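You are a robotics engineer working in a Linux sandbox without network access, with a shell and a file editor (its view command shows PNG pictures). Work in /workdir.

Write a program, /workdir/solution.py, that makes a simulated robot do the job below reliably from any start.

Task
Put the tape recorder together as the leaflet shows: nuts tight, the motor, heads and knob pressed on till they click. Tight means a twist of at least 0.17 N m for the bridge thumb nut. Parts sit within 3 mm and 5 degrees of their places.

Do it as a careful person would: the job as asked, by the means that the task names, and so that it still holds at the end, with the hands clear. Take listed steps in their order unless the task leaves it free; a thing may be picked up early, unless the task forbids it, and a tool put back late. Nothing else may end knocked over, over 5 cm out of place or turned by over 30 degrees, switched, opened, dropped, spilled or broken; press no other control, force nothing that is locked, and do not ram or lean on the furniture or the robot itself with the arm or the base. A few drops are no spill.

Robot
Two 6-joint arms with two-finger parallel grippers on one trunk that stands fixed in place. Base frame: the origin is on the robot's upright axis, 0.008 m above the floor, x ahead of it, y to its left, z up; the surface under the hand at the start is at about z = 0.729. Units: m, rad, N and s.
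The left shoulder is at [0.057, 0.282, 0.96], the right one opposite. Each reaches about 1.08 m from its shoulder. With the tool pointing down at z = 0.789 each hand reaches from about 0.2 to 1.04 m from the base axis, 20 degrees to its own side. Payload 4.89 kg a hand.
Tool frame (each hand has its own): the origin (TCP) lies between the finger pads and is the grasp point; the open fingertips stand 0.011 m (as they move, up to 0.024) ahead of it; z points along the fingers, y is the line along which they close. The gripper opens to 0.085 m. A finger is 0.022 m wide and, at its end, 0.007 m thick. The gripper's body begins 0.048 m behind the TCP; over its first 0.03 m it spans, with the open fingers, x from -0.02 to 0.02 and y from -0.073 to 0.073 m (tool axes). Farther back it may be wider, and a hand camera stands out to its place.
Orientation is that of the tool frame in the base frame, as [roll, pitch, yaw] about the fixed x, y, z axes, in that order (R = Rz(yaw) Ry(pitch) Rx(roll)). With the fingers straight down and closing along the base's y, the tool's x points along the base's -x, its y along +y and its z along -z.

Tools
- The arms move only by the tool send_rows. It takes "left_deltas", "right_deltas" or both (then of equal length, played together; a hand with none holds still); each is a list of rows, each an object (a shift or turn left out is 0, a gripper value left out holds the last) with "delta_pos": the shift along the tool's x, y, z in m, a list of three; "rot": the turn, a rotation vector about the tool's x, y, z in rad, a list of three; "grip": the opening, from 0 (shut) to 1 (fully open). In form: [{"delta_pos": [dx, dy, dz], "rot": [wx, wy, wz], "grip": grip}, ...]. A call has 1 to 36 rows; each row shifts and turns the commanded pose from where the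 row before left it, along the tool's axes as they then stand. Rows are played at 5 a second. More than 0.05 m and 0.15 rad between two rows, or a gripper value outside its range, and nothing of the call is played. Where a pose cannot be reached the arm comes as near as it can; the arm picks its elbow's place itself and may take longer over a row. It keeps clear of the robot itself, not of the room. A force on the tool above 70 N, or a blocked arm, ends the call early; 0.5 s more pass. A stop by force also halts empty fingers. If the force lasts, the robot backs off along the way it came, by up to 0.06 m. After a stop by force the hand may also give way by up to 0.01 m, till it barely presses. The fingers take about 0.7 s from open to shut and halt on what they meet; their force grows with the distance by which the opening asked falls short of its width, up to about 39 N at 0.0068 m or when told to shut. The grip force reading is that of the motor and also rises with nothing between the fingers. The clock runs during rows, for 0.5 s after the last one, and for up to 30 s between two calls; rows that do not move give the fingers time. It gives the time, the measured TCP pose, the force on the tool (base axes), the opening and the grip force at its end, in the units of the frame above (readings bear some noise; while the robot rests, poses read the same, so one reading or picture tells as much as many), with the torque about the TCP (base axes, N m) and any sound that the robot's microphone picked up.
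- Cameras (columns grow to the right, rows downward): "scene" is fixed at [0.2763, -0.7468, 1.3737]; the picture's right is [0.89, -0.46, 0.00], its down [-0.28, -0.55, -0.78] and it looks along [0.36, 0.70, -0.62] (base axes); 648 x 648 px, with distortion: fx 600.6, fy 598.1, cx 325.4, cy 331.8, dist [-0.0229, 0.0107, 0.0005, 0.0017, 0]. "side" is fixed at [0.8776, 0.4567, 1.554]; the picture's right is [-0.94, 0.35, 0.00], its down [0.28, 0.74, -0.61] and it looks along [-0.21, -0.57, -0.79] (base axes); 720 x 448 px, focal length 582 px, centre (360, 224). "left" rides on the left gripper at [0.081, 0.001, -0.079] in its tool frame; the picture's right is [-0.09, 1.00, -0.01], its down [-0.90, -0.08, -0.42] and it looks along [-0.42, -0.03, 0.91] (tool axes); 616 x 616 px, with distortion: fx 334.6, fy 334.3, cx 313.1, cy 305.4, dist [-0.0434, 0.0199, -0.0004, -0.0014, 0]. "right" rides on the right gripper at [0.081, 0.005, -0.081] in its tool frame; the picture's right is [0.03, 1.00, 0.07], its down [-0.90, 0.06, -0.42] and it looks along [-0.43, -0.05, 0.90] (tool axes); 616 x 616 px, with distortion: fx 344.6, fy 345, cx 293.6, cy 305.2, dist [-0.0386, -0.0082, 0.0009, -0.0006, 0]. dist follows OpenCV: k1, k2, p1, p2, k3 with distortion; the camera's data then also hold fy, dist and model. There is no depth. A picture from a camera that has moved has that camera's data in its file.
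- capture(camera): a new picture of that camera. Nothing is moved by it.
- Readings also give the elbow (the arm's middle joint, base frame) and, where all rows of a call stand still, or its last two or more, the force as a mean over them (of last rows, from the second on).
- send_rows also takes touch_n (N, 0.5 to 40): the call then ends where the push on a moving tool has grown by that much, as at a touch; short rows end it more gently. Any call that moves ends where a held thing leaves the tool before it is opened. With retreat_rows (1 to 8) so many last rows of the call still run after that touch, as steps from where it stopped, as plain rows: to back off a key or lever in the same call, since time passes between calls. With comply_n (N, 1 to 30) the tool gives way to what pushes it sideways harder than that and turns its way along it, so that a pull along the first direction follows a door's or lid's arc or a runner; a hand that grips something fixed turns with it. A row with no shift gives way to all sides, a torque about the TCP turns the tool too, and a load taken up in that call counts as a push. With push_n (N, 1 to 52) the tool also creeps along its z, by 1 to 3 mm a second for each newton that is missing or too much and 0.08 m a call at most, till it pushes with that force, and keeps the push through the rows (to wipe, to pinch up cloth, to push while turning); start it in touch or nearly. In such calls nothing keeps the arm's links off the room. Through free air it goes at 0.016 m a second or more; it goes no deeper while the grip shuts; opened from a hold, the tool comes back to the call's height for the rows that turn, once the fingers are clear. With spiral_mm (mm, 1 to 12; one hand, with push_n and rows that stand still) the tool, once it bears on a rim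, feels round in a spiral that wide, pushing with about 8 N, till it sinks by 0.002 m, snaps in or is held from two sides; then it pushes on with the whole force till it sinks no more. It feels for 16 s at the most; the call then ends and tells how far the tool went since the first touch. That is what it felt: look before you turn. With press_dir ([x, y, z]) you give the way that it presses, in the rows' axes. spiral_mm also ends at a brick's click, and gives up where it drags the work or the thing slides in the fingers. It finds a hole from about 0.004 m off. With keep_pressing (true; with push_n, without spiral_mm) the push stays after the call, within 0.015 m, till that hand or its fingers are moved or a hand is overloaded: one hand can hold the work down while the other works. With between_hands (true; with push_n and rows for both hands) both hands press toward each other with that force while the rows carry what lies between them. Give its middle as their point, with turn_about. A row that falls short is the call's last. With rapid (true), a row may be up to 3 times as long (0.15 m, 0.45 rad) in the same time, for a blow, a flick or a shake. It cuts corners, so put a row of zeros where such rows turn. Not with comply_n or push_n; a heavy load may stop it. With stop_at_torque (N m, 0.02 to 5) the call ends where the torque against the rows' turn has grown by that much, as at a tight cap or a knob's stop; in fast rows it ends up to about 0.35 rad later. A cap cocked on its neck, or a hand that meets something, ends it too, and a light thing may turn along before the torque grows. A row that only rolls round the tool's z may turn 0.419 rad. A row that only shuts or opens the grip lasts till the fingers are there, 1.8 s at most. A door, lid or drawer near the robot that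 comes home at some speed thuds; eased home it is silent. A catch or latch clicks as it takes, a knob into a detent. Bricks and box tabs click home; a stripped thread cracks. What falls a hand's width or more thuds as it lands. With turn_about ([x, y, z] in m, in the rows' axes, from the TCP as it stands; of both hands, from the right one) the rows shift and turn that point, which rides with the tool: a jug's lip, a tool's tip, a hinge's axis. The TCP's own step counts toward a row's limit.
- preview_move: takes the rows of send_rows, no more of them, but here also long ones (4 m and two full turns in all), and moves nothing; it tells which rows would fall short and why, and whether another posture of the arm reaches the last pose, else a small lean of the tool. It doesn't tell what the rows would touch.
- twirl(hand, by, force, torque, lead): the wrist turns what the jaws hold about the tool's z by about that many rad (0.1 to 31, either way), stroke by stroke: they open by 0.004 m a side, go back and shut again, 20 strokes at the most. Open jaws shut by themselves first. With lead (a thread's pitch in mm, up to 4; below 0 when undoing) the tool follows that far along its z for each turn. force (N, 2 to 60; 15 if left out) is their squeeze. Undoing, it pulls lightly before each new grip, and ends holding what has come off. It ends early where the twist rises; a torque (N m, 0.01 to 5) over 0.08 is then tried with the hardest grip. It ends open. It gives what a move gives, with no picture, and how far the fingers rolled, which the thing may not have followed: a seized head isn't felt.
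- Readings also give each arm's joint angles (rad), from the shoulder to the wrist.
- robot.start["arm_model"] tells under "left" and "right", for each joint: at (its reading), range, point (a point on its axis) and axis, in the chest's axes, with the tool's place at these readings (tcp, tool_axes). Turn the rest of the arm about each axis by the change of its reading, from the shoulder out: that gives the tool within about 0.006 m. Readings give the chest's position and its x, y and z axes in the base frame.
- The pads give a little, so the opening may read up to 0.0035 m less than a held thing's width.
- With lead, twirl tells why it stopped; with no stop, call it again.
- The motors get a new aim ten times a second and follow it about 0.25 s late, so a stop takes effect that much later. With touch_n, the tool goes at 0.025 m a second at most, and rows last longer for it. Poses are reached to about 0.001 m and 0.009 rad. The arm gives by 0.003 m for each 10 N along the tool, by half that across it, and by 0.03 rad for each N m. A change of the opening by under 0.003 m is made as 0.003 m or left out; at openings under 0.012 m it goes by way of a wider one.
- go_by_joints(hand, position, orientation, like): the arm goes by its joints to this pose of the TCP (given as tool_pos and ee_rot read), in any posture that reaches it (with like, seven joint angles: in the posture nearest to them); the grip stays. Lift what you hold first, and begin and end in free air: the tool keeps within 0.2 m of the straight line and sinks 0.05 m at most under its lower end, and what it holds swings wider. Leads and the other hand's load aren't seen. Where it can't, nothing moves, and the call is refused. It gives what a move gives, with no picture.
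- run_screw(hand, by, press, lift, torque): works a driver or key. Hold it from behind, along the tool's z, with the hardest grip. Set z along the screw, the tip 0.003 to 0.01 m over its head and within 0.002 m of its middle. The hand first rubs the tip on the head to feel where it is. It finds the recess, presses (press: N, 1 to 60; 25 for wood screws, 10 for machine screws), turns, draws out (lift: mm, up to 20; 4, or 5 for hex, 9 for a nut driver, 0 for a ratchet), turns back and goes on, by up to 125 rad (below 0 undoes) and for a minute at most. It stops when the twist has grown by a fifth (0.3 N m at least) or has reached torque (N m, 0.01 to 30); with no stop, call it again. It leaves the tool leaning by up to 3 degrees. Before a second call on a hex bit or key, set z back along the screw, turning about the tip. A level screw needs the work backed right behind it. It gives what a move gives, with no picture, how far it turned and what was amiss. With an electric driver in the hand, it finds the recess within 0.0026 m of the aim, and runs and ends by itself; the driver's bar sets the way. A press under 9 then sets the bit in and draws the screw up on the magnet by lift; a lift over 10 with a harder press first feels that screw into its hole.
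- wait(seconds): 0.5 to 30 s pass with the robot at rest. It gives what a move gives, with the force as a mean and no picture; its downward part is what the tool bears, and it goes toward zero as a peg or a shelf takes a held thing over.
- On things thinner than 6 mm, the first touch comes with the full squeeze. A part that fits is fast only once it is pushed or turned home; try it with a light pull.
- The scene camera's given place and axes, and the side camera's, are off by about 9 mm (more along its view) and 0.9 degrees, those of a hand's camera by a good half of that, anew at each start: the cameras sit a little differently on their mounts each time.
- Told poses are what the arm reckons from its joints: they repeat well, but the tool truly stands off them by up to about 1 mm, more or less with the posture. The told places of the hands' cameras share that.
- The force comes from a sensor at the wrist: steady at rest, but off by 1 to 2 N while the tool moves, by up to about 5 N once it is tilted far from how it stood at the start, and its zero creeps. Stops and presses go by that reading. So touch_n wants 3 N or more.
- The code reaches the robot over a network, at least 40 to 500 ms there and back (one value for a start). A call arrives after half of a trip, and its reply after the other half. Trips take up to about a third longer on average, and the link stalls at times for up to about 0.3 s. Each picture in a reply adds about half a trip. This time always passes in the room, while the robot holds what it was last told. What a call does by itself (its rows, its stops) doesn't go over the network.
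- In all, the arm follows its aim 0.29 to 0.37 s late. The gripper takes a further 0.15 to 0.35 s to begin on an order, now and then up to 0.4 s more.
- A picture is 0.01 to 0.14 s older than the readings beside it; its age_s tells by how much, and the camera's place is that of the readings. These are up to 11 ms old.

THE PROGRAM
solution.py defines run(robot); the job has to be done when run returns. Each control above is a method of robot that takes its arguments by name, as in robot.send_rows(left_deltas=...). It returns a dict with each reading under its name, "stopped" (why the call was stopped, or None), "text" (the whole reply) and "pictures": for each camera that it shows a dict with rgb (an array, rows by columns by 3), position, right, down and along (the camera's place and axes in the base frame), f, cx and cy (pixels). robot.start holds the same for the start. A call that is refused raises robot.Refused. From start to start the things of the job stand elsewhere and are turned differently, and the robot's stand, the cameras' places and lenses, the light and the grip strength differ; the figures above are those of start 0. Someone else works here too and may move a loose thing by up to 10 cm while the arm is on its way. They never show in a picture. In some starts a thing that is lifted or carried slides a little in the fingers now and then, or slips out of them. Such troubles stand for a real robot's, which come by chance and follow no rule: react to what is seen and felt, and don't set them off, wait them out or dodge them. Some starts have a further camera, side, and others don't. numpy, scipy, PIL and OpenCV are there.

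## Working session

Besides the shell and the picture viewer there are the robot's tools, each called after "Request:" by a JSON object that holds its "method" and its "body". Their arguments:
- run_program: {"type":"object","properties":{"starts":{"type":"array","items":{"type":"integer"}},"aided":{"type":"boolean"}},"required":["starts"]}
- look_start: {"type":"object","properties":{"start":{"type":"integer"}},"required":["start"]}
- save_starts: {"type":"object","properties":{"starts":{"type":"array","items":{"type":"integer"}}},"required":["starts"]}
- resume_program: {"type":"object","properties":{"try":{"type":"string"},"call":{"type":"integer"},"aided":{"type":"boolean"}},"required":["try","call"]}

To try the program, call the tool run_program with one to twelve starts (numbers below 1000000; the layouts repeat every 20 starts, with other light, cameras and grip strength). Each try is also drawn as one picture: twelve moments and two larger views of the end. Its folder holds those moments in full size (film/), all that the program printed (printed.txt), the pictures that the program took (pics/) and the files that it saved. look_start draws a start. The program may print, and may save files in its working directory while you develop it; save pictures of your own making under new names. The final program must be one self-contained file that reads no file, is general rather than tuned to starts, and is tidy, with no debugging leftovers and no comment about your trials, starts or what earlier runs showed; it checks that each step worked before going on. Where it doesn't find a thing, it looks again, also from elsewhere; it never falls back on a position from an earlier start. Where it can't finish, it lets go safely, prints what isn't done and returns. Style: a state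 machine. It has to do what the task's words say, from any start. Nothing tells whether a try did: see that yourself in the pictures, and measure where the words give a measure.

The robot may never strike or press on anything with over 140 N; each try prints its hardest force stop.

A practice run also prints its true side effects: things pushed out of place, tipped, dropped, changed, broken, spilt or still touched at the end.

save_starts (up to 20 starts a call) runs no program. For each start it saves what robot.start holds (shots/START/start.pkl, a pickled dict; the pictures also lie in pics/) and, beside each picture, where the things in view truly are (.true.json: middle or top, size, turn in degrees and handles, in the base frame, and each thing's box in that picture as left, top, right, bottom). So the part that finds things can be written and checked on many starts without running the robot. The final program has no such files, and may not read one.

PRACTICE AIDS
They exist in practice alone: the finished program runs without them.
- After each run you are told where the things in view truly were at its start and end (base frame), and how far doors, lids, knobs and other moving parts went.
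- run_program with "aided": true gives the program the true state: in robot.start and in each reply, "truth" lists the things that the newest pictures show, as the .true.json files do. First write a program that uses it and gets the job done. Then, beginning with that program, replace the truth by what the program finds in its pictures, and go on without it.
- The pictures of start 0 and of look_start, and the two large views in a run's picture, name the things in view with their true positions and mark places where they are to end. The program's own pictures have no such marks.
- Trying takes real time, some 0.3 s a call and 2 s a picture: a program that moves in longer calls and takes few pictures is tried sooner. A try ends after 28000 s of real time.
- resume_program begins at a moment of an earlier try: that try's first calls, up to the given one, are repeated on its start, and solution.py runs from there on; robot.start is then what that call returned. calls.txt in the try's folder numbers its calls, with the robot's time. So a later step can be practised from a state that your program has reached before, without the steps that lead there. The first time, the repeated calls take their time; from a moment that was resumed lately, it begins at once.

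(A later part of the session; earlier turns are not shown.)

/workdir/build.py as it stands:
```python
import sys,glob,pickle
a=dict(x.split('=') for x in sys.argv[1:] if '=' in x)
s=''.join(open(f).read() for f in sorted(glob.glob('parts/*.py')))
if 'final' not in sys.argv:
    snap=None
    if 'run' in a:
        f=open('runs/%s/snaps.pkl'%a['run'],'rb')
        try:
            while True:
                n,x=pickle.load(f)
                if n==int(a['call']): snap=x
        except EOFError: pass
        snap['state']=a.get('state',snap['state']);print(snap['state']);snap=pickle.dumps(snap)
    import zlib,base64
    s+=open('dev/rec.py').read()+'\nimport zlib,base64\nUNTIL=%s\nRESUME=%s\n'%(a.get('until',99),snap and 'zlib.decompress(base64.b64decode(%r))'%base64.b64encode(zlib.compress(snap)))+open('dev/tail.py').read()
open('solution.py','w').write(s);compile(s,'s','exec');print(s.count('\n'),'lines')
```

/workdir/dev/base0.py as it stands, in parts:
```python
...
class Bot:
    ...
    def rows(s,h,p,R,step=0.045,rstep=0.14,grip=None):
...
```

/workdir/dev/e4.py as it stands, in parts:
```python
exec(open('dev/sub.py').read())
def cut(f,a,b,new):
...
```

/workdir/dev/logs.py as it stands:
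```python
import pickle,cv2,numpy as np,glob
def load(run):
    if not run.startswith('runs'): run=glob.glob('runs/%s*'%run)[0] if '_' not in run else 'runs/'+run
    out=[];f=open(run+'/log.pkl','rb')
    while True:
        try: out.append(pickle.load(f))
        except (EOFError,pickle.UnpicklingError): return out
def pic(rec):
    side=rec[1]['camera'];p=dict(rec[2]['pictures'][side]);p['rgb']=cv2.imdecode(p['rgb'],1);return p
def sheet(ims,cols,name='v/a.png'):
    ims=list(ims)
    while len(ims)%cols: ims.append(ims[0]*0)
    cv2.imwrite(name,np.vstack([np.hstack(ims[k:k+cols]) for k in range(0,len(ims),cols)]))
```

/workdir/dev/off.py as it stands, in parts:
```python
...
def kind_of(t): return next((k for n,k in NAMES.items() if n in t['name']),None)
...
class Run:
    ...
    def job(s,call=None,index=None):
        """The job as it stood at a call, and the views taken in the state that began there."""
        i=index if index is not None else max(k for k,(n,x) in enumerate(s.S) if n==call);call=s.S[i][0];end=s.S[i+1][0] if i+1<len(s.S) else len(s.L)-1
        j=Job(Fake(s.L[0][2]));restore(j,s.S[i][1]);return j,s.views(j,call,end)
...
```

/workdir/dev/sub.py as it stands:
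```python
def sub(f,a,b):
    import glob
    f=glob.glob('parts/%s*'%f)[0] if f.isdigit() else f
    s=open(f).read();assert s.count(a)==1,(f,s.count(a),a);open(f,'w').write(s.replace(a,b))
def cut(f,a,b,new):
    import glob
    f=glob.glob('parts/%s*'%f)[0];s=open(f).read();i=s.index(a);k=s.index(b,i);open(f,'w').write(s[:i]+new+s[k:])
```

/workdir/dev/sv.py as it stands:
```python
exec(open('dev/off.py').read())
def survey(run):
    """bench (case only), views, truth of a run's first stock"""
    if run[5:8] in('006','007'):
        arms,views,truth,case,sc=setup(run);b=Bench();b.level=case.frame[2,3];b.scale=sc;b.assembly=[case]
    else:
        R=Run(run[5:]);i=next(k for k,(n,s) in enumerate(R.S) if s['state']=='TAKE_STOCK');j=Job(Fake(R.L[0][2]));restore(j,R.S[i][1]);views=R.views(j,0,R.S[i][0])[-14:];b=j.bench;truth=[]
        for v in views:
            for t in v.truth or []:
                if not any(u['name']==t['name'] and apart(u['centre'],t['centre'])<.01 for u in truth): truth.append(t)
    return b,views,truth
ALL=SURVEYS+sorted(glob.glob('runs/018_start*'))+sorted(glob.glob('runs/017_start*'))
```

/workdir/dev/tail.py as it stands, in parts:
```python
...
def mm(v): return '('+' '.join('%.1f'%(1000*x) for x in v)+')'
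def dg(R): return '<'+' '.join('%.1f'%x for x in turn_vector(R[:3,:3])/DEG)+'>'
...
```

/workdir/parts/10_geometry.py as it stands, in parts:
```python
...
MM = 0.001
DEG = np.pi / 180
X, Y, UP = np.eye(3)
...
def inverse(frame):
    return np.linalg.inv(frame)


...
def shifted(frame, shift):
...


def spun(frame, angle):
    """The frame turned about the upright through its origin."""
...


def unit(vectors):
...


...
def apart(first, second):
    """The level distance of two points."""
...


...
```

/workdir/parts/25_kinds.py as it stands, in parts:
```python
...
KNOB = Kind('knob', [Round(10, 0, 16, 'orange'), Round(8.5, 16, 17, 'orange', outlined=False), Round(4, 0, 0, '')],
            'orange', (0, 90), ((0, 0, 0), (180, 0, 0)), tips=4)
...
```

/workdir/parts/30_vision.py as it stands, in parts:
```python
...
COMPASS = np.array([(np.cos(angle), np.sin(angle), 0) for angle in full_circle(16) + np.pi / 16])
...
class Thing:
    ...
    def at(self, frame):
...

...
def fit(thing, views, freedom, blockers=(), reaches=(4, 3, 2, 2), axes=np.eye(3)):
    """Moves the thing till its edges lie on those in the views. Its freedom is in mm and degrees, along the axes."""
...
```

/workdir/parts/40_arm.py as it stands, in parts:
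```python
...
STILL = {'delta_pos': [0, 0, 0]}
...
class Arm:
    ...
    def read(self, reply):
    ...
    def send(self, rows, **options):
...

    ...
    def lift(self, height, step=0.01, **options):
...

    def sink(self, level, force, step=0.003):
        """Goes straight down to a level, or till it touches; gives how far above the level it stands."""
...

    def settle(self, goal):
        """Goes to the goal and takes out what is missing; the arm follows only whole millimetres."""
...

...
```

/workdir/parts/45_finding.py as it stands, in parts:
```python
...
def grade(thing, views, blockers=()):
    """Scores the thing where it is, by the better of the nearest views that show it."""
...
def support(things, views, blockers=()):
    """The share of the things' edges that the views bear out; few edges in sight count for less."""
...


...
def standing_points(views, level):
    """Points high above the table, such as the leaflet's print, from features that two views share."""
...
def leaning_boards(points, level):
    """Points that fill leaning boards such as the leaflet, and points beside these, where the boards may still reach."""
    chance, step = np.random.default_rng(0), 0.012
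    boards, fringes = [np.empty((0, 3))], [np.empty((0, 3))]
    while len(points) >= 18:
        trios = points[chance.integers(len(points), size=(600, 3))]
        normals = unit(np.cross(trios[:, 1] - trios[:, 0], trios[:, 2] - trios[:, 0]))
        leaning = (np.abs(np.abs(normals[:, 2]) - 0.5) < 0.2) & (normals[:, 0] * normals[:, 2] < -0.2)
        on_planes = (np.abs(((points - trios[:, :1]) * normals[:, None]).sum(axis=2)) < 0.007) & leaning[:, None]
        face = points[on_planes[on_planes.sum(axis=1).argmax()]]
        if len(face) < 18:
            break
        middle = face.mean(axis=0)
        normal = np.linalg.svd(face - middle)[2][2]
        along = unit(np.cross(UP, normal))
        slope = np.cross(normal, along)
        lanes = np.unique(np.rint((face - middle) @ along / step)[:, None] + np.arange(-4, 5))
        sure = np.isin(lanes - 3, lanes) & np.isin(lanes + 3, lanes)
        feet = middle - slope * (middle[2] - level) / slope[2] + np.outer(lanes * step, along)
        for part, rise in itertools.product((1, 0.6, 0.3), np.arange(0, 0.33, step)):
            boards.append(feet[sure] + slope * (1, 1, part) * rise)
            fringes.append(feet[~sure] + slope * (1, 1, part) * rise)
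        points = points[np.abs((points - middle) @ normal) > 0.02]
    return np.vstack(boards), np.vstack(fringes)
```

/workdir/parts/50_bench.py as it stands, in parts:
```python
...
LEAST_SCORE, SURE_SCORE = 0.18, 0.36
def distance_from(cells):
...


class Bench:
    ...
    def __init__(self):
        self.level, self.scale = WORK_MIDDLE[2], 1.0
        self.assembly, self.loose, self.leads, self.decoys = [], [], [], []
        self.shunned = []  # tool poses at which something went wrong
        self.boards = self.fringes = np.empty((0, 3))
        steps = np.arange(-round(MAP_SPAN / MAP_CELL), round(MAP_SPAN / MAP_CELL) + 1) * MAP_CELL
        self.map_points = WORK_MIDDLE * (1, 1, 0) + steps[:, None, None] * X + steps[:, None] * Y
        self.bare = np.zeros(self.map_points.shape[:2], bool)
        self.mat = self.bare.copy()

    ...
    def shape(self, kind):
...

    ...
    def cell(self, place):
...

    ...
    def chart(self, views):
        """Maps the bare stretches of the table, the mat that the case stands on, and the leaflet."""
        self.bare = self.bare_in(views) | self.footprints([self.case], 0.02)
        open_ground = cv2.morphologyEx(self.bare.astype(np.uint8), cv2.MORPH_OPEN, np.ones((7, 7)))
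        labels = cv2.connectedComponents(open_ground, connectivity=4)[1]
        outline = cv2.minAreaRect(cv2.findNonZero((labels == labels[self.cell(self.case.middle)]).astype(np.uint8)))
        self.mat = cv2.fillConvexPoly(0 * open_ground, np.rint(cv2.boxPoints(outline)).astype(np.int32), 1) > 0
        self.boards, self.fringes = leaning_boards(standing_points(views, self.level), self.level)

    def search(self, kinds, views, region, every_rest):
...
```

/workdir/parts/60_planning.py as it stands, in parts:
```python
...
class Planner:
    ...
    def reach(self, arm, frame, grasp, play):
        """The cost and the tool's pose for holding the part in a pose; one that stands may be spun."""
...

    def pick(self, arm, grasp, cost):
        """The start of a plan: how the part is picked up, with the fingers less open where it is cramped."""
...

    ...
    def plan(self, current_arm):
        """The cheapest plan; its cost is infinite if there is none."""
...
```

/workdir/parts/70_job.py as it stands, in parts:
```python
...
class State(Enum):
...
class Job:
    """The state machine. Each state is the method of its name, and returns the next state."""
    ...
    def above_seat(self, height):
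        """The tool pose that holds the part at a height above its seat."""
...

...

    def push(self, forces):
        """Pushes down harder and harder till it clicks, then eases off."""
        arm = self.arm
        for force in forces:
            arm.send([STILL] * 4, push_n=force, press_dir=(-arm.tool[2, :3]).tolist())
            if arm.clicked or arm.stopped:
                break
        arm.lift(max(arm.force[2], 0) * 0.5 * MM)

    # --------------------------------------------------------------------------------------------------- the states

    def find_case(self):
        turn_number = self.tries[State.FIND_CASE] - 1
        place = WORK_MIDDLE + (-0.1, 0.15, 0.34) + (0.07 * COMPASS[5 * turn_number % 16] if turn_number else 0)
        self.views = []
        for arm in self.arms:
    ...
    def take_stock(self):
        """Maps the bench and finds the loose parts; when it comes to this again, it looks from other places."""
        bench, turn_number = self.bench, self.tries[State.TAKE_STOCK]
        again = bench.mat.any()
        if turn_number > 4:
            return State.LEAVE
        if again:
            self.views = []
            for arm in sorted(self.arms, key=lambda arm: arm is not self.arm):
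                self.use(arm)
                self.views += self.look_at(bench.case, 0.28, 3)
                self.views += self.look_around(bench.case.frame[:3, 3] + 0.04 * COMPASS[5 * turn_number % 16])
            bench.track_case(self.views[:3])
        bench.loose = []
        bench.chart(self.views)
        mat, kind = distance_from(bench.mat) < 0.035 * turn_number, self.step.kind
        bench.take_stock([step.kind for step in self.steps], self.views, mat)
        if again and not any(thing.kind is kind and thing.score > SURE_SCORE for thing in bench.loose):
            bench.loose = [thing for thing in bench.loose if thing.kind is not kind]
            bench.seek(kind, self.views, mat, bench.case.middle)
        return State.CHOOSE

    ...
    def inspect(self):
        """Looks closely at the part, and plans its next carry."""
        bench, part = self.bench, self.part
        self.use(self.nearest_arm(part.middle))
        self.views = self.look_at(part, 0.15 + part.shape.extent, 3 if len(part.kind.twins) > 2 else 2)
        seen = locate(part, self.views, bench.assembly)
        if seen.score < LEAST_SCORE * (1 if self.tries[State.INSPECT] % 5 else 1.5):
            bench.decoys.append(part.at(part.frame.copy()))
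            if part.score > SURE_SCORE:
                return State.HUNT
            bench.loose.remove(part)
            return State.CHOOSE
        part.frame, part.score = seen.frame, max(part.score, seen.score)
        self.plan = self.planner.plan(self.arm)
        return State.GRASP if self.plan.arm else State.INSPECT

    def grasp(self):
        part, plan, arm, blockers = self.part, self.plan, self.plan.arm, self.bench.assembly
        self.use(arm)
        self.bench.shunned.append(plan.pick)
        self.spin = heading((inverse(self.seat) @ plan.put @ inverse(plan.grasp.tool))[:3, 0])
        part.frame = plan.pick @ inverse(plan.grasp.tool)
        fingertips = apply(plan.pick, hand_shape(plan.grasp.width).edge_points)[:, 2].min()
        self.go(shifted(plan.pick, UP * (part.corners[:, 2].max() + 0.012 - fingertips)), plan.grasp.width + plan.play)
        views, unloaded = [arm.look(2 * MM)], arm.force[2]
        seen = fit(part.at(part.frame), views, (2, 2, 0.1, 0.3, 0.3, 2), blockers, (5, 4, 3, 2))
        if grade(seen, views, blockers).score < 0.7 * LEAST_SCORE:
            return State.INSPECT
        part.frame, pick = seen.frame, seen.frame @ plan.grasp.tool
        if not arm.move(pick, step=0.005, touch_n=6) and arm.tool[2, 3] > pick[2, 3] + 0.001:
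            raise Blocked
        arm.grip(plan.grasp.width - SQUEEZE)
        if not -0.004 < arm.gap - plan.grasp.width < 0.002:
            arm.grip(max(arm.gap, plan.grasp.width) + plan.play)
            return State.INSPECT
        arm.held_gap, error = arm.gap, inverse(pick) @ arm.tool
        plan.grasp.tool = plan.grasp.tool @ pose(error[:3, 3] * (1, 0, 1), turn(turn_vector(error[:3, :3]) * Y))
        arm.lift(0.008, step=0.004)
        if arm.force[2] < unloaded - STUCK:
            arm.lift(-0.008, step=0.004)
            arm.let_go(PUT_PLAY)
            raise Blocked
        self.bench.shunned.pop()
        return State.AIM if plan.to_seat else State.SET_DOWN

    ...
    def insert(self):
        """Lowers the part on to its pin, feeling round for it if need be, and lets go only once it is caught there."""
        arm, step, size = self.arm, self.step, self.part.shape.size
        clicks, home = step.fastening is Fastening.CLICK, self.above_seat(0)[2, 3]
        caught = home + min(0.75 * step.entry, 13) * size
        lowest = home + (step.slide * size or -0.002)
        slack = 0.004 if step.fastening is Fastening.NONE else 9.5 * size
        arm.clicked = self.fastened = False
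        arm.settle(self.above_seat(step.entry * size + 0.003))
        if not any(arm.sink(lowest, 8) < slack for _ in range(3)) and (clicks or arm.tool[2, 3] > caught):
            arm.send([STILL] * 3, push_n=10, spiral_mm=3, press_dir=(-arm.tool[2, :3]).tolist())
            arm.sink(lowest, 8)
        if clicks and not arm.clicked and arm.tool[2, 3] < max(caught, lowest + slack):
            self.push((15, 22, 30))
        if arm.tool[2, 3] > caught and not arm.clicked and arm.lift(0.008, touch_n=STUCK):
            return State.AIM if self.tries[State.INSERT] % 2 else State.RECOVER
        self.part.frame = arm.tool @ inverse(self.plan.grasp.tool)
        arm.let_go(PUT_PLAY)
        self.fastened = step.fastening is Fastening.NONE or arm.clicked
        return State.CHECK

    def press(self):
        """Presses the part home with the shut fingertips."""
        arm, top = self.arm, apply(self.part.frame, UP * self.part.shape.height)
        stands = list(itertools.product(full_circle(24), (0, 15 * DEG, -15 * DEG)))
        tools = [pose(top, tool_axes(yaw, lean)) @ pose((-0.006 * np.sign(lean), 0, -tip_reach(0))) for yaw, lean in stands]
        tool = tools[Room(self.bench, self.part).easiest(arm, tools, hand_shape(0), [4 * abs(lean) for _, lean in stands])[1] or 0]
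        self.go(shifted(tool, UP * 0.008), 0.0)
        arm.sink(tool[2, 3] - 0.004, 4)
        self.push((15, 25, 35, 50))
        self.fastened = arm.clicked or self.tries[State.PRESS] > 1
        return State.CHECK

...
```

View /workdir/v/a.png

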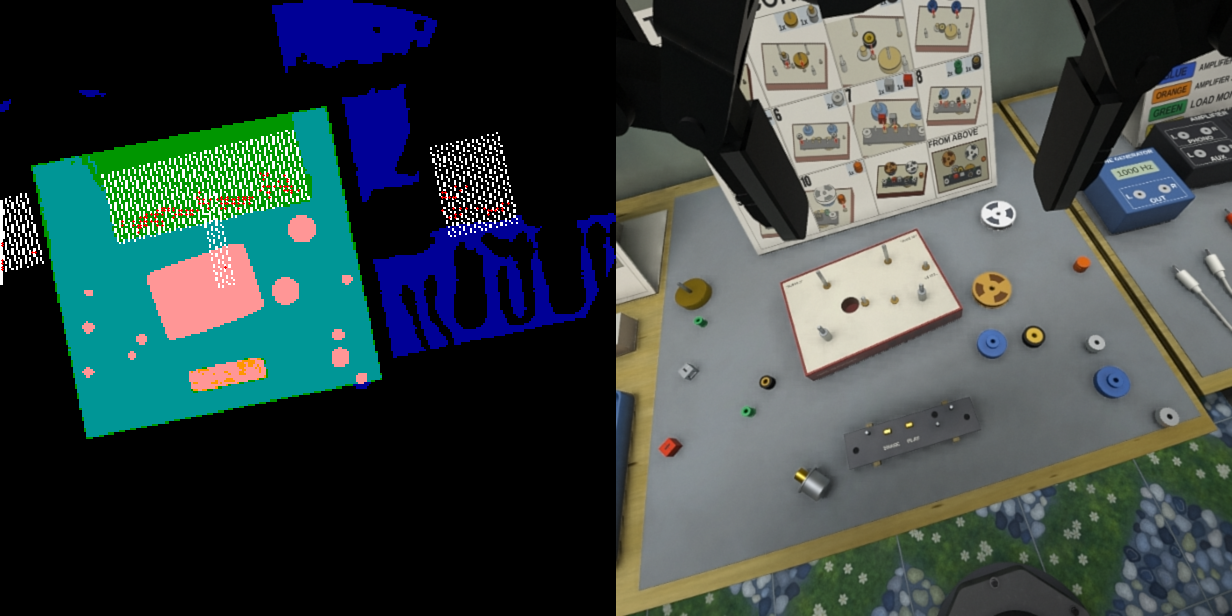

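```bash
cd /workdir; cat > /tmp/e.py <<'E'
exec(open('dev/sub.py').read())
sub('45','''    """Points that fill leaning boards such as the leaflet, and points beside these, where the boards may still reach."""
    chance, step = np.random.default_rng(0), 0.012
    boards, fringes = [np.empty((0, 3))], [np.empty((0, 3))]
''','''    """For each leaning board, such as the leaflet: points that fill it from the foot up, and points it may still reach."""
    chance, step = np.random.default_rng(0), 0.012
''')
cut('45','        for part, rise in itertools.product((1, 0.6','        points = points[np.abs((points - middle)','''        rows = np.array([feet + slope * (1, 1, part) * rise for rise in np.arange(0, 0.33, step) for part in (1, 0.6, 0.3)])
        yield rows[:, sure].reshape(-1, 3), rows[:, ~sure].reshape(-1, 3)
''')
sub('45','''    return np.vstack(boards), np.vstack(fringes)
''','')
sub('50','''        self.boards, self.fringes = leaning_boards(standing_points(views, self.level), self.level)
''','''        self.boards = self.fringes = np.empty((0, 3))
        for board, fringe in leaning_boards(standing_points(views, self.level), self.level):
            if self.bare[self.cell(board[:len(board) // 3])].mean() < 0.7:
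                self.boards, self.fringes = np.vstack([self.boards, board]), np.vstack([self.fringes, fringe])
''')
sub('70','''        return State.GRASP if self.plan.arm else State.INSPECT
''','''        return State.GRASP if self.plan.arm else State.INSPECT if self.tries[State.INSPECT] % 3 else State.TAKE_STOCK
''')
sub('70','''        bench.loose = []
        bench.chart''','''        bench.loose, self.part = [], None
        bench.chart''')
E
python /tmp/e.py; sed -i "s/^ALL=.*/ALL=SURVEYS+sorted(glob.glob('runs\/01[789]_start*'))/" dev/sv.py; cat > /tmp/a.py <<'E'
exec(open('dev/sv.py').read())
for run in ALL:
    b,V,_=survey(run);b.chart(V);o=[]
    for B,F in leaning_boards(standing_points(V,b.level),b.level):
        if distance_from(b.mat)[b.cell(B)].min()<.01: o.append('%d:%.2f'%(len(B)/84*12,b.bare[b.cell(B[:len(B)//3])].mean()))
    print(run[14:],*o,end=' | ')
E
python /tmp/a.py; grep -h "play head INSERT" runs/019_start101/trace.txt | tail -1 | cut -c1-250
```

```text
0 420:0.07 | 1 420:0.06 | 2 468:0.08 | 3 444:0.36 | 5 372:0.02 | 7 408:0.07 | 8 576:0.23 | 9 480:0.07 360:0.10 | 12 420:0.05 | 14 600:0.17 | 16 420:0.21 | 18 408:0.01 | 10 516:0.21 | 11 420:0.07 | 3 444:0.42 | 9 456:0.05 288:0.13 | 13 384:0.07 | 14 468:0.23 | 15 492:0.09 | 17 408:0.22 | 19 468:0.01 | 3 432:0.37 | 4 384:0.20 | 7 396:0.04 | 100 420:0.02 | 101 420:0.10 | 102 504:0.04 | 105 408:0.03 | 106 672:0.06 | 108 720:0.16 | 112 408:0.08 | 114 540:0.01 | 115 600:0.14 | 116 408:0.06 | 118 396:0.11 | 654 t1347 play head INSERT>CHECK: settle1 (0.5 0.2 -0.5); sink 9.5T; sink 9.4T; sink 9.4T; spiral10 dz-0.4 F[-0.  1.  0.]; sink 9.0T; push15 dz-1.6 F[-4.  2. 14.]; push22 dz-0.7 F[-4.  4. 22.]; HEARD snap; push30 dz-4.0 F[-5.  5. 27.] CLICK TRUE (-0.
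```

```bash
cd /workdir && python - <<'E'
s=open('build.py').read()
s=s.replace("+open('dev/tail.py').read()\n","+open('dev/tail.py').read()+(open(a['hook']).read() if 'hook' in a else '')\n")
open('build.py','w').write(s)
E
cat > dev/x1.py <<'E'

def _insert(self):
    arm,size=self.arm,self.part.shape.size;home=self.above_seat(0);out=open('x.txt','w')
    for off in((0,0,0),(1,0,0),(-1,0,0),(0,1,0),(0,-1,0),(0,0,2),(2,0,0),(-2,0,0)):
        for name in('plain','comply','wiggle'):
            arm.settle(shifted(spun(self.above_seat(8*size+.003),off[2]*DEG),np.array([*off[:2],0])*MM))
            s=arm.sink(home[2,3]-.002,8);p=(arm.tool-home)[:3,3];k=dict(push_n=14,press_dir=(-arm.tool[2,:3]).tolist());t0=arm.tool
            if name=='plain': arm.send([STILL]*8,**k)
            if name=='comply': arm.send([STILL]*8,comply_n=1,**k)
            if name=='wiggle': arm.send([{'delta_pos':[x*MM,y*MM,0]} for x,y in((1,0),(0,0),(-1,1),(0,0),(-1,-1),(0,0),(1,-1),(0,0),(0,1),(0,0))],**k)
            print(off,name,'sink',mm(p),'->',mm((arm.tool-home)[:3,3]),dg(arm.tool@inverse(t0)),arm.force.round(0),arm.stopped[:60],arm.clicked,file=out,flush=True)
            if arm.clicked: return State.END
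            arm.lift(.014)
    return State.END
Job.insert=_insert
E
grep "play head AIM>INSERT" runs/019_start101/trace.txt | cut -c1-30; python build.py run=019_start101 call=596 hook=dev/x1.py
```

```text
586 t1225 play head AIM>INSERT
603 t1249 play head AIM>INSERT
645 t1326 play head AIM>INSERT
INSERT
2093 lines
```

Request:
{"method": "resume_program", "body": {"try": "019_start101", "call": 596, "aided": true}}

```text
start 101: the program ran to its end; ended at 1391 s after 113 calls; force stops 0; side effects: tr play is still touched; picture: runs/020_start101/film.png
truly, at the start (base frame, m): tape recorder case middle [0.636, 0.173, 0.778], turned -77.0 degrees; capstan flywheel middle [0.724, 0.495, 0.763], turned 103.0 degrees; idler wheel middle [0.5, -0.103, 0.749], turned -115.0 degrees; reel platter middle [0.509, 0.018, 0.752], turned 124.0 degrees; reel platter middle [0.636, 0.387, 0.752], turned 92.0 degrees; head bridge middle [0.482, 0.148, 0.762], turned -76.0 degrees; pinch roller middle [0.453, 0.016, 0.749], turned -81.0 degrees; tape guide middle [0.786, 0.066, 0.75], turned 140.0 degrees; tape guide middle [0.579, 0.358, 0.75], turned 102.0 degrees; full tape reel middle [0.599, -0.117, 0.749], turned 10.0 degrees; empty tape reel middle [0.811, -0.031, 0.749], turned 127.0 degrees; tape motor middle [0.636, 0.447, 0.758], turned 46.0 degrees; bridge thumb nut middle [0.707, -0.003, 0.75], turned 81.0 degrees; bridge thumb nut middle [0.49, 0.328, 0.75], turned 95.0 degrees; erase head middle [0.398, 0.266, 0.749], turned 177.0 degrees; play head middle [0.754, 0.042, 0.749], turned -178.0 degrees
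truly, at the end (base frame, m): tape recorder case middle [0.633, 0.173, 0.778], turned -77.0 degrees; capstan flywheel middle [0.616, 0.135, 0.796], turned 22.0 degrees; idler wheel middle [0.621, 0.176, 0.783], turned -51.0 degrees; reel platter middle [0.684, 0.134, 0.785], turned 137.0 degrees; reel platter middle [0.662, 0.229, 0.785], turned 73.0 degrees; head bridge middle [0.597, 0.165, 0.803], turned -78.0 degrees; pinch roller middle [0.453, 0.016, 0.749], turned -81.0 degrees; tape guide middle [0.786, 0.066, 0.75], turned 140.0 degrees; tape guide middle [0.579, 0.358, 0.75], turned 102.0 degrees; full tape reel middle [0.599, -0.117, 0.749], turned 10.0 degrees; empty tape reel middle [0.811, -0.031, 0.749], turned 127.0 degrees; tape motor middle [0.623, 0.198, 0.771], turned -146.0 degrees; bridge thumb nut middle [0.61, 0.096, 0.805], turned -127.0 degrees; bridge thumb nut middle [0.58, 0.232, 0.805], turned 165.0 degrees; erase head middle [0.398, 0.266, 0.749], turned 177.0 degrees; play head middle [0.604, 0.165, 0.82], turned 102.0 degrees
left 8 t1391
```

```bash
cd /workdir && cat runs/020*/x.txt
```

```text
(0, 0, 0) plain sink (0.6 -0.6 7.0) -> (0.6 -0.6 7.0) <0.0 -0.1 -0.1> [-4.  2. 14.]  False
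(0, 0, 0) comply sink (0.4 -0.1 6.7) -> (0.2 0.1 5.9) <-0.2 0.1 -0.0> [ 1. -0. 14.]  False
(0, 0, 0) wiggle sink (0.1 -0.4 6.8) -> (-0.3 0.2 5.2) <0.1 -0.2 0.0> [-2.  4. 14.]  False
(1, 0, 0) plain sink (0.5 0.2 7.3) -> (0.4 -0.2 6.6) <0.0 -0.1 -0.1> [-4.  2. 14.]  False
(1, 0, 0) comply sink (0.7 0.2 7.4) -> (0.3 -0.2 6.1) <-0.2 0.0 -0.0> [ 0.  0. 12.]  False
(1, 0, 0) wiggle sink (1.3 -0.3 7.7) -> (0.8 -0.1 6.8) <0.0 -0.1 -0.1> [-4.  2. 14.]  False
(-1, 0, 0) plain sink (-0.1 -0.3 6.6) -> (0.0 0.0 5.1) <0.0 -0.2 0.0> [-2.  4. 14.]  False
(-1, 0, 0) comply sink (0.1 0.0 5.9) -> (0.1 0.2 4.9) <0.1 -0.3 -0.0> [-0.  1. 12.]  False
(-1, 0, 0) wiggle sink (-0.9 -0.1 6.6) -> (-0.6 0.2 4.9) <0.1 -0.3 0.1> [-1.  3. 14.]  False
(0, 1, 0) plain sink (-0.2 0.9 6.9) -> (-0.4 0.4 6.4) <0.1 -0.1 0.2> [-6.  0. 14.]  False
(0, 1, 0) comply sink (0.2 0.6 7.2) -> (-0.5 0.4 5.9) <-0.2 -0.3 0.0> [-2.  2. 15.]  False
(0, 1, 0) wiggle sink (0.2 0.7 7.0) -> (-0.3 0.7 6.4) <0.0 -0.0 0.0> [-4.  2. 14.]  False
(0, -1, 0) plain sink (0.0 -0.2 6.7) -> (-0.2 -0.3 6.7) <0.2 -0.3 0.0> [-2.  4. 14.]  False
(0, -1, 0) comply sink (0.5 -0.4 7.5) -> (0.0 -0.2 6.7) <0.1 0.0 -0.1> [-3.  0. 13.]  False
(0, -1, 0) wiggle sink (-0.3 -0.1 6.4) -> (-0.4 -0.1 6.2) <0.2 -0.3 -0.0> [-2.  4. 13.]  False
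(0, 0, 2) plain sink (0.4 0.3 7.3) -> (0.1 -0.3 6.7) <-0.0 0.1 -0.1> [-6. -0. 12.]  False
(0, 0, 2) comply sink (0.2 -0.3 6.9) -> (-0.2 0.0 6.5) <-0.0 0.2 -0.1> [ 0.  2. 13.]  False
(0, 0, 2) wiggle sink (0.4 -0.4 7.1) -> (0.2 -0.6 7.0) <0.5 -0.0 -0.1> [-4.  1. 14.]  False
(2, 0, 0) plain sink (2.7 0.5 8.7) -> (2.6 0.4 8.7) <-0.1 -0.0 0.0> [-4.  2. 14.]  False
(2, 0, 0) comply sink (1.8 -0.4 8.7) -> (1.6 -0.4 8.7) <-0.0 -0.2 -0.0> [-0.  2. 13.]  False
(2, 0, 0) wiggle sink (1.8 1.1 8.8) -> (2.2 1.0 8.7) <-0.3 -0.0 0.4> [-4.  2. 16.]  False
(-2, 0, 0) plain sink (-0.8 -0.1 6.3) -> (-0.9 0.5 4.8) <-0.3 -0.4 -0.4> [ 2.  1. 13.]  False
(-2, 0, 0) comply sink (-1.0 -0.2 6.3) -> (-1.7 0.4 4.6) <-0.1 -0.3 -0.1> [-1.  0. 16.]  False
(-2, 0, 0) wiggle sink (-1.9 -0.4 6.5) -> (-1.7 0.0 5.5) <0.2 -0.2 -0.0> [-2.  4. 14.]  False
```

```bash
cd /workdir && cat > dev/x1.py <<'E'

def _insert(self):
    arm,size=self.arm,self.part.shape.size;home=self.above_seat(0);out=open('x.txt','w');drift=np.zeros(3)
    for off in((0,0,0),(1,0,0),(-1,0,0),(0,1,0),(0,-1,0),(0,0,2),(0,0,-2),(1,-1,0)):
        for name,r,w in(('tilt',0,0),('stir2',2,0),('stir3',3,0),('stir2w',2,2)):
            arm.settle(shifted(spun(self.above_seat(8*size+.003),off[2]*DEG),np.array([*off[:2],0])*MM+drift))
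            s=arm.sink(home[2,3]-.002,8);p=(arm.tool-home)[:3,3];t0=arm.tool
            k=dict(push_n=14,press_dir=(unit(.25*unit((arm.base-arm.tool[:3,3])*(1,1,0))-UP)@arm.tool[:3,:3]).tolist())
            P=np.diff([0*X,*COMPASS,*COMPASS[:2],0*X,0*X],axis=0);W=np.diff([0,*np.sin(np.arange(18)*2*np.pi/6),0,0])
            arm.send([{'delta_pos':(d*r*MM@arm.tool[:3,:3]).tolist(),'rot':[0,0,float(a*w*DEG)]} for d,a in zip(P,W)],**k)
            print(off,name,'sink',mm(p),'->',mm((arm.tool-home)[:3,3]),dg(arm.tool@inverse(t0)),arm.force.round(0),arm.stopped[:60],arm.clicked,file=out,flush=True)
            if arm.clicked: return State.END
            if (arm.tool-home)[2,3]<.0055: drift=.5*drift+.5*(arm.tool-home)[:3,3]*(1,1,0)
            arm.lift(.014)
    return State.END
Job.insert=_insert
E
python build.py run=019_start101 call=596 hook=dev/x1.py
```

```text
INSERT
2094 lines
```

Request:
{"method": "resume_program", "body": {"try": "019_start101", "call": 596, "aided": true}}

```text
start 101: the program ran to its end; ended at 1511 s after 142 calls; force stops 0; side effects: tr play is still touched; picture: runs/021_start101/film.png
truly, at the start (base frame, m): tape recorder case middle [0.636, 0.173, 0.778], turned -77.0 degrees; capstan flywheel middle [0.724, 0.495, 0.763], turned 103.0 degrees; idler wheel middle [0.5, -0.103, 0.749], turned -115.0 degrees; reel platter middle [0.509, 0.018, 0.752], turned 124.0 degrees; reel platter middle [0.636, 0.387, 0.752], turned 92.0 degrees; head bridge middle [0.482, 0.148, 0.762], turned -76.0 degrees; pinch roller middle [0.453, 0.016, 0.749], turned -81.0 degrees; tape guide middle [0.786, 0.066, 0.75], turned 140.0 degrees; tape guide middle [0.579, 0.358, 0.75], turned 102.0 degrees; full tape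 reel middle [0.599, -0.117, 0.749], turned 10.0 degrees; empty tape reel middle [0.811, -0.031, 0.749], turned 127.0 degrees; tape motor middle [0.636, 0.447, 0.758], turned 46.0 degrees; bridge thumb nut middle [0.707, -0.003, 0.75], turned 81.0 degrees; bridge thumb nut middle [0.49, 0.328, 0.75], turned 95.0 degrees; erase head middle [0.398, 0.266, 0.749], turned 177.0 degrees; play head middle [0.754, 0.042, 0.749], turned -178.0 degrees
truly, at the end (base frame, m): tape recorder case middle [0.623, 0.176, 0.778], turned -79.0 degrees; capstan flywheel middle [0.605, 0.139, 0.796], turned 20.0 degrees; idler wheel middle [0.611, 0.18, 0.783], turned -53.0 degrees; reel platter middle [0.672, 0.136, 0.785], turned 135.0 degrees; reel platter middle [0.655, 0.231, 0.785], turned 71.0 degrees; head bridge middle [0.587, 0.17, 0.803], turned -80.0 degrees; pinch roller middle [0.453, 0.016, 0.749], turned -81.0 degrees; tape guide middle [0.786, 0.066, 0.75], turned 140.0 degrees; tape guide middle [0.579, 0.358, 0.75], turned 102.0 degrees; full tape reel middle [0.599, -0.117, 0.749], turned 10.0 degrees; empty tape reel middle [0.811, -0.031, 0.749], turned 127.0 degrees; tape motor middle [0.614, 0.202, 0.771], turned -148.0 degrees; bridge thumb nut middle [0.598, 0.1, 0.805], turned -129.0 degrees; bridge thumb nut middle [0.572, 0.238, 0.805], turned 163.0 degrees; erase head middle [0.398, 0.266, 0.749], turned 177.0 degrees; play head middle [0.594, 0.171, 0.819], turned 103.0 degrees
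left 8 t1511
```

```bash
cd /workdir && cat runs/021*/x.txt
```

```text
(0, 0, 0) tilt sink (0.7 -0.6 6.8) -> (-0.2 -0.1 5.6) <-0.0 -0.4 -0.0> [-2.  1. 14.]  False
(0, 0, 0) stir2 sink (0.4 -0.1 6.9) -> (-0.4 0.2 4.9) <-0.2 -0.3 -0.1> [ 2. -2. 13.]  False
(0, 0, 0) stir3 sink (-0.4 0.3 7.1) -> (-1.4 1.1 4.8) <-0.4 -0.4 0.1> [-1.  2. 15.]  False
(0, 0, 0) stir2w sink (-0.6 0.2 7.6) -> (-1.9 1.3 4.5) <-0.3 -0.2 0.4> [-0.  1. 13.]  False
(1, 0, 0) tilt sink (0.1 0.6 8.6) -> (-0.1 0.7 8.6) <0.0 -0.3 0.1> [ 0.  1. 13.]  False
(1, 0, 0) stir2 sink (-0.5 0.2 8.0) -> (-2.1 1.4 4.9) <-0.4 0.1 -0.1> [-4.  2. 14.]  False
(1, 0, 0) stir3 sink (-1.5 0.7 7.1) -> (-2.1 1.5 4.5) <-0.1 -0.3 0.0> [-1. -1. 14.]  False
(1, 0, 0) stir2w sink (-1.3 1.1 7.4) -> (-2.4 2.0 4.5) <-0.2 -0.2 -0.1> [-2. -1. 13.]  False
(-1, 0, 0) tilt sink (-2.3 1.4 6.8) -> (-3.4 2.0 5.5) <-0.3 -0.4 -0.0> [ 2.  2. 13.]  False
(-1, 0, 0) stir2 sink (-2.3 1.3 7.2) -> (-3.4 2.0 4.7) <-0.2 -0.3 -0.0> [ 1.  1. 14.]  False
(-1, 0, 0) stir3 sink (-3.0 1.8 6.4) -> (-4.0 2.4 4.4) <-0.2 -0.6 0.0> [ 2. -1. 13.]  False
(-1, 0, 0) stir2w sink (-4.0 2.2 6.4) -> (-4.9 2.5 3.9) <-0.1 -0.3 0.1> [ 1.  2. 15.]  False
(0, 1, 0) tilt sink (-3.9 3.1 8.4) -> (-4.2 3.4 8.4) <-0.4 -0.4 0.0> [ 0. -2. 15.]  False
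(0, 1, 0) stir2 sink (-4.2 3.5 8.2) -> (-6.2 2.9 4.4) <-0.4 -0.2 0.0> [-2. -4. 14.]  False
(0, 1, 0) stir3 sink (-5.4 3.0 6.9) -> (-6.6 3.3 4.2) <-0.2 -0.3 -0.1> [-3. -1. 13.]  False
(0, 1, 0) stir2w sink (-5.9 3.8 6.9) -> (-7.1 3.7 4.1) <-0.6 -0.5 -0.1> [-2. -2. 15.]  False
(0, -1, 0) tilt sink (-6.7 3.3 6.5) -> (-7.2 3.8 5.7) <-0.0 -0.4 -0.1> [ 0.  2. 13.]  False
(0, -1, 0) stir2 sink (-6.4 3.6 6.5) -> (-7.3 4.0 4.2) <-0.1 -0.4 -0.0> [ 0.  2. 13.]  False
(0, -1, 0) stir3 sink (-6.6 3.1 6.9) -> (-7.8 3.8 4.3) <-0.0 -0.3 -0.0> [-1.  1. 13.]  False
(0, -1, 0) stir2w sink (-6.8 3.3 6.6) -> (-8.3 4.0 3.8) <-0.1 -0.5 0.4> [-0.  2. 14.]  False
(0, 0, 2) tilt sink (-8.3 3.5 6.2) -> (-8.8 3.9 5.6) <-0.3 -0.3 0.4> [-3.  0. 15.]  False
(0, 0, 2) stir2 sink (-8.4 3.7 6.4) -> (-9.2 4.4 4.9) <-0.2 -0.3 -0.2> [-3. -0. 13.]  False
(0, 0, 2) stir3 sink (-8.6 4.0 5.7) -> (-9.1 4.2 4.9) <-0.2 0.1 -0.2> [-3. -0. 14.]  False
(0, 0, 2) stir2w sink (-8.5 4.1 5.4) -> (-9.5 4.1 3.6) <0.2 -0.4 -0.0> [-1.  1. 13.]  False
(0, 0, -2) tilt sink (-8.8 4.3 7.2) -> (-8.8 4.3 7.2) <0.1 -0.3 0.0> [-1.  1. 16.]  False
(0, 0, -2) stir2 sink (-9.0 4.6 7.3) -> (-10.7 4.8 3.0) <-0.3 -0.1 -0.1> [-4. -2. 15.]  False
(0, 0, -2) stir3 sink (-10.4 4.4 5.9) -> (-11.5 4.8 2.8) <0.2 0.0 -0.0> [-3.  4. 14.]  False
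(0, 0, -2) stir2w sink (-10.5 4.6 5.4) -> (-11.4 5.0 2.4) <-0.2 -0.3 0.2> [-3. -1. 13.]  False
(1, -1, 0) tilt sink (-10.3 3.3 6.9) -> (-10.4 3.3 6.9) <0.1 -0.3 0.0> [ 0.  2. 13.]  False
(1, -1, 0) stir2 sink (-10.2 3.4 6.9) -> (-11.8 5.3 2.6) <-0.1 -0.1 0.1> [-2.  4. 14.]  False
(1, -1, 0) stir3 sink (-10.4 4.2 5.6) -> (-12.0 5.2 2.7) <-0.1 -0.0 0.0> [-4.  2. 15.]  False
(1, -1, 0) stir2w sink (-10.4 4.5 5.7) -> (-12.1 5.4 2.4) <-0.0 -0.2 0.1> [-4.  2. 14.]  False
```

```bash
cd /workdir && cat > /tmp/e.py <<'E'
exec(open('dev/sub.py').read())
cut('70','    def push(self','    # -----','''    def push(self, forces):
        """Stirs the part into its seat, pushes harder and harder till it clicks, and eases off.

        The push slants toward the shoulder, as the arm gives way outward under it.
        """
        arm, axes = self.arm, self.arm.tool[:3, :3]
        way = unit(0.17 * unit((arm.base - arm.tool[:3, 3]) * (1, 1, 0)) - UP)
        stir = [{'delta_pos': (2 * MM * step @ axes).tolist()} for step in np.diff(COMPASS, axis=0, prepend=0, append=0)]
        for force in forces:
            arm.send(stir * (force == forces[0]) + [STILL] * 4, push_n=force, press_dir=(way @ axes).tolist())
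            if arm.clicked or arm.stopped:
                break
        arm.lift(max(arm.force[2], 0) * 0.5 * MM)

''')
sub('70','self.push((15, 22, 30))','self.push((14, 22, 30))')
sub('70','self.push((15, 25, 35, 50))','self.push((14, 25, 35, 50))')
E
python /tmp/e.py; cat > /tmp/a.py <<'E'
exec(open('dev/off.py').read())
A=[]
for run in sorted(glob.glob('runs/01[789]_*')):
    R=Run(run[5:])
    for i,(c,s) in enumerate(R.S):
        if s['state']=='GRASP':
            j,V=R.job(index=i)
            if not V: continue
            V[0].finger_margin=2*MM;B=j.bench.assembly;p=j.part;p.frame=j.plan.pick@inverse(j.plan.grasp.tool)
            t=fit(p.at(p.frame),V,(2,2,.1,.3,.3,2),B,(5,4,3,2))
            ts=[apart(u['centre'],t.middle) for u in V[0].truth if kind_of(u) is p.kind]
            moved=min(ts,default=1)>.005 if p.kind is not KNOB else 'GRASP>INSPECT' in R.T[i]
            A.append((moved,round(grade(t,V,B).score,2),round(float(support([t],V,B)),2),p.kind.name[:5],run[14:]))
print(len(A),sorted(a[1:] for a in A if not a[0])[:14]);print(sorted(a[2:] for a in A if not a[0])[:8]);print([a[1:] for a in A if a[0]])
E
python /tmp/a.py
```

```text
429 [(0.11, 0.38, 'empty', '101'), (0.14, 0.42, 'empty', '101'), (0.21, 0.59, 'empty', '116'), (0.24, 0.49, 'motor', '101'), (0.25, 0.57, 'empty', '108'), (0.25, 0.61, 'empty', '102'), (0.26, 0.51, 'empty', '3'), (0.27, 0.37, 'play ', '101'), (0.27, 0.41, 'full ', '116'), (0.27, 0.5, 'empty', '17'), (0.27, 0.54, 'motor', '9'), (0.28, 0.42, 'motor', '13'), (0.28, 0.45, 'motor', '106'), (0.28, 0.72, 'erase', '9')]
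[(0.21, 'tape ', '7'), (0.29, 'tape ', '100'), (0.3, 'tape ', '101'), (0.3, 'tape ', '101'), (0.34, 'tape ', '100'), (0.34, 'tape ', '114'), (0.34, 'tape ', '114'), (0.34, 'tape ', '9')]
[(0.0, 0.04, 'tape ', '13'), (0.02, 0.08, 'empty', '3'), (0.0, 0.08, 'full ', '101'), (0.0, 0.13, 'platt', '108')]
```

```bash
cd /workdir && cat > /tmp/e.py <<'E'
exec(open('dev/sub.py').read())
sub('70','.score < 0.7 * LEAST_SCORE:','.score < LEAST_SCORE / 3:')
E
python /tmp/e.py
python build.py
```

```text
2083 lines
```

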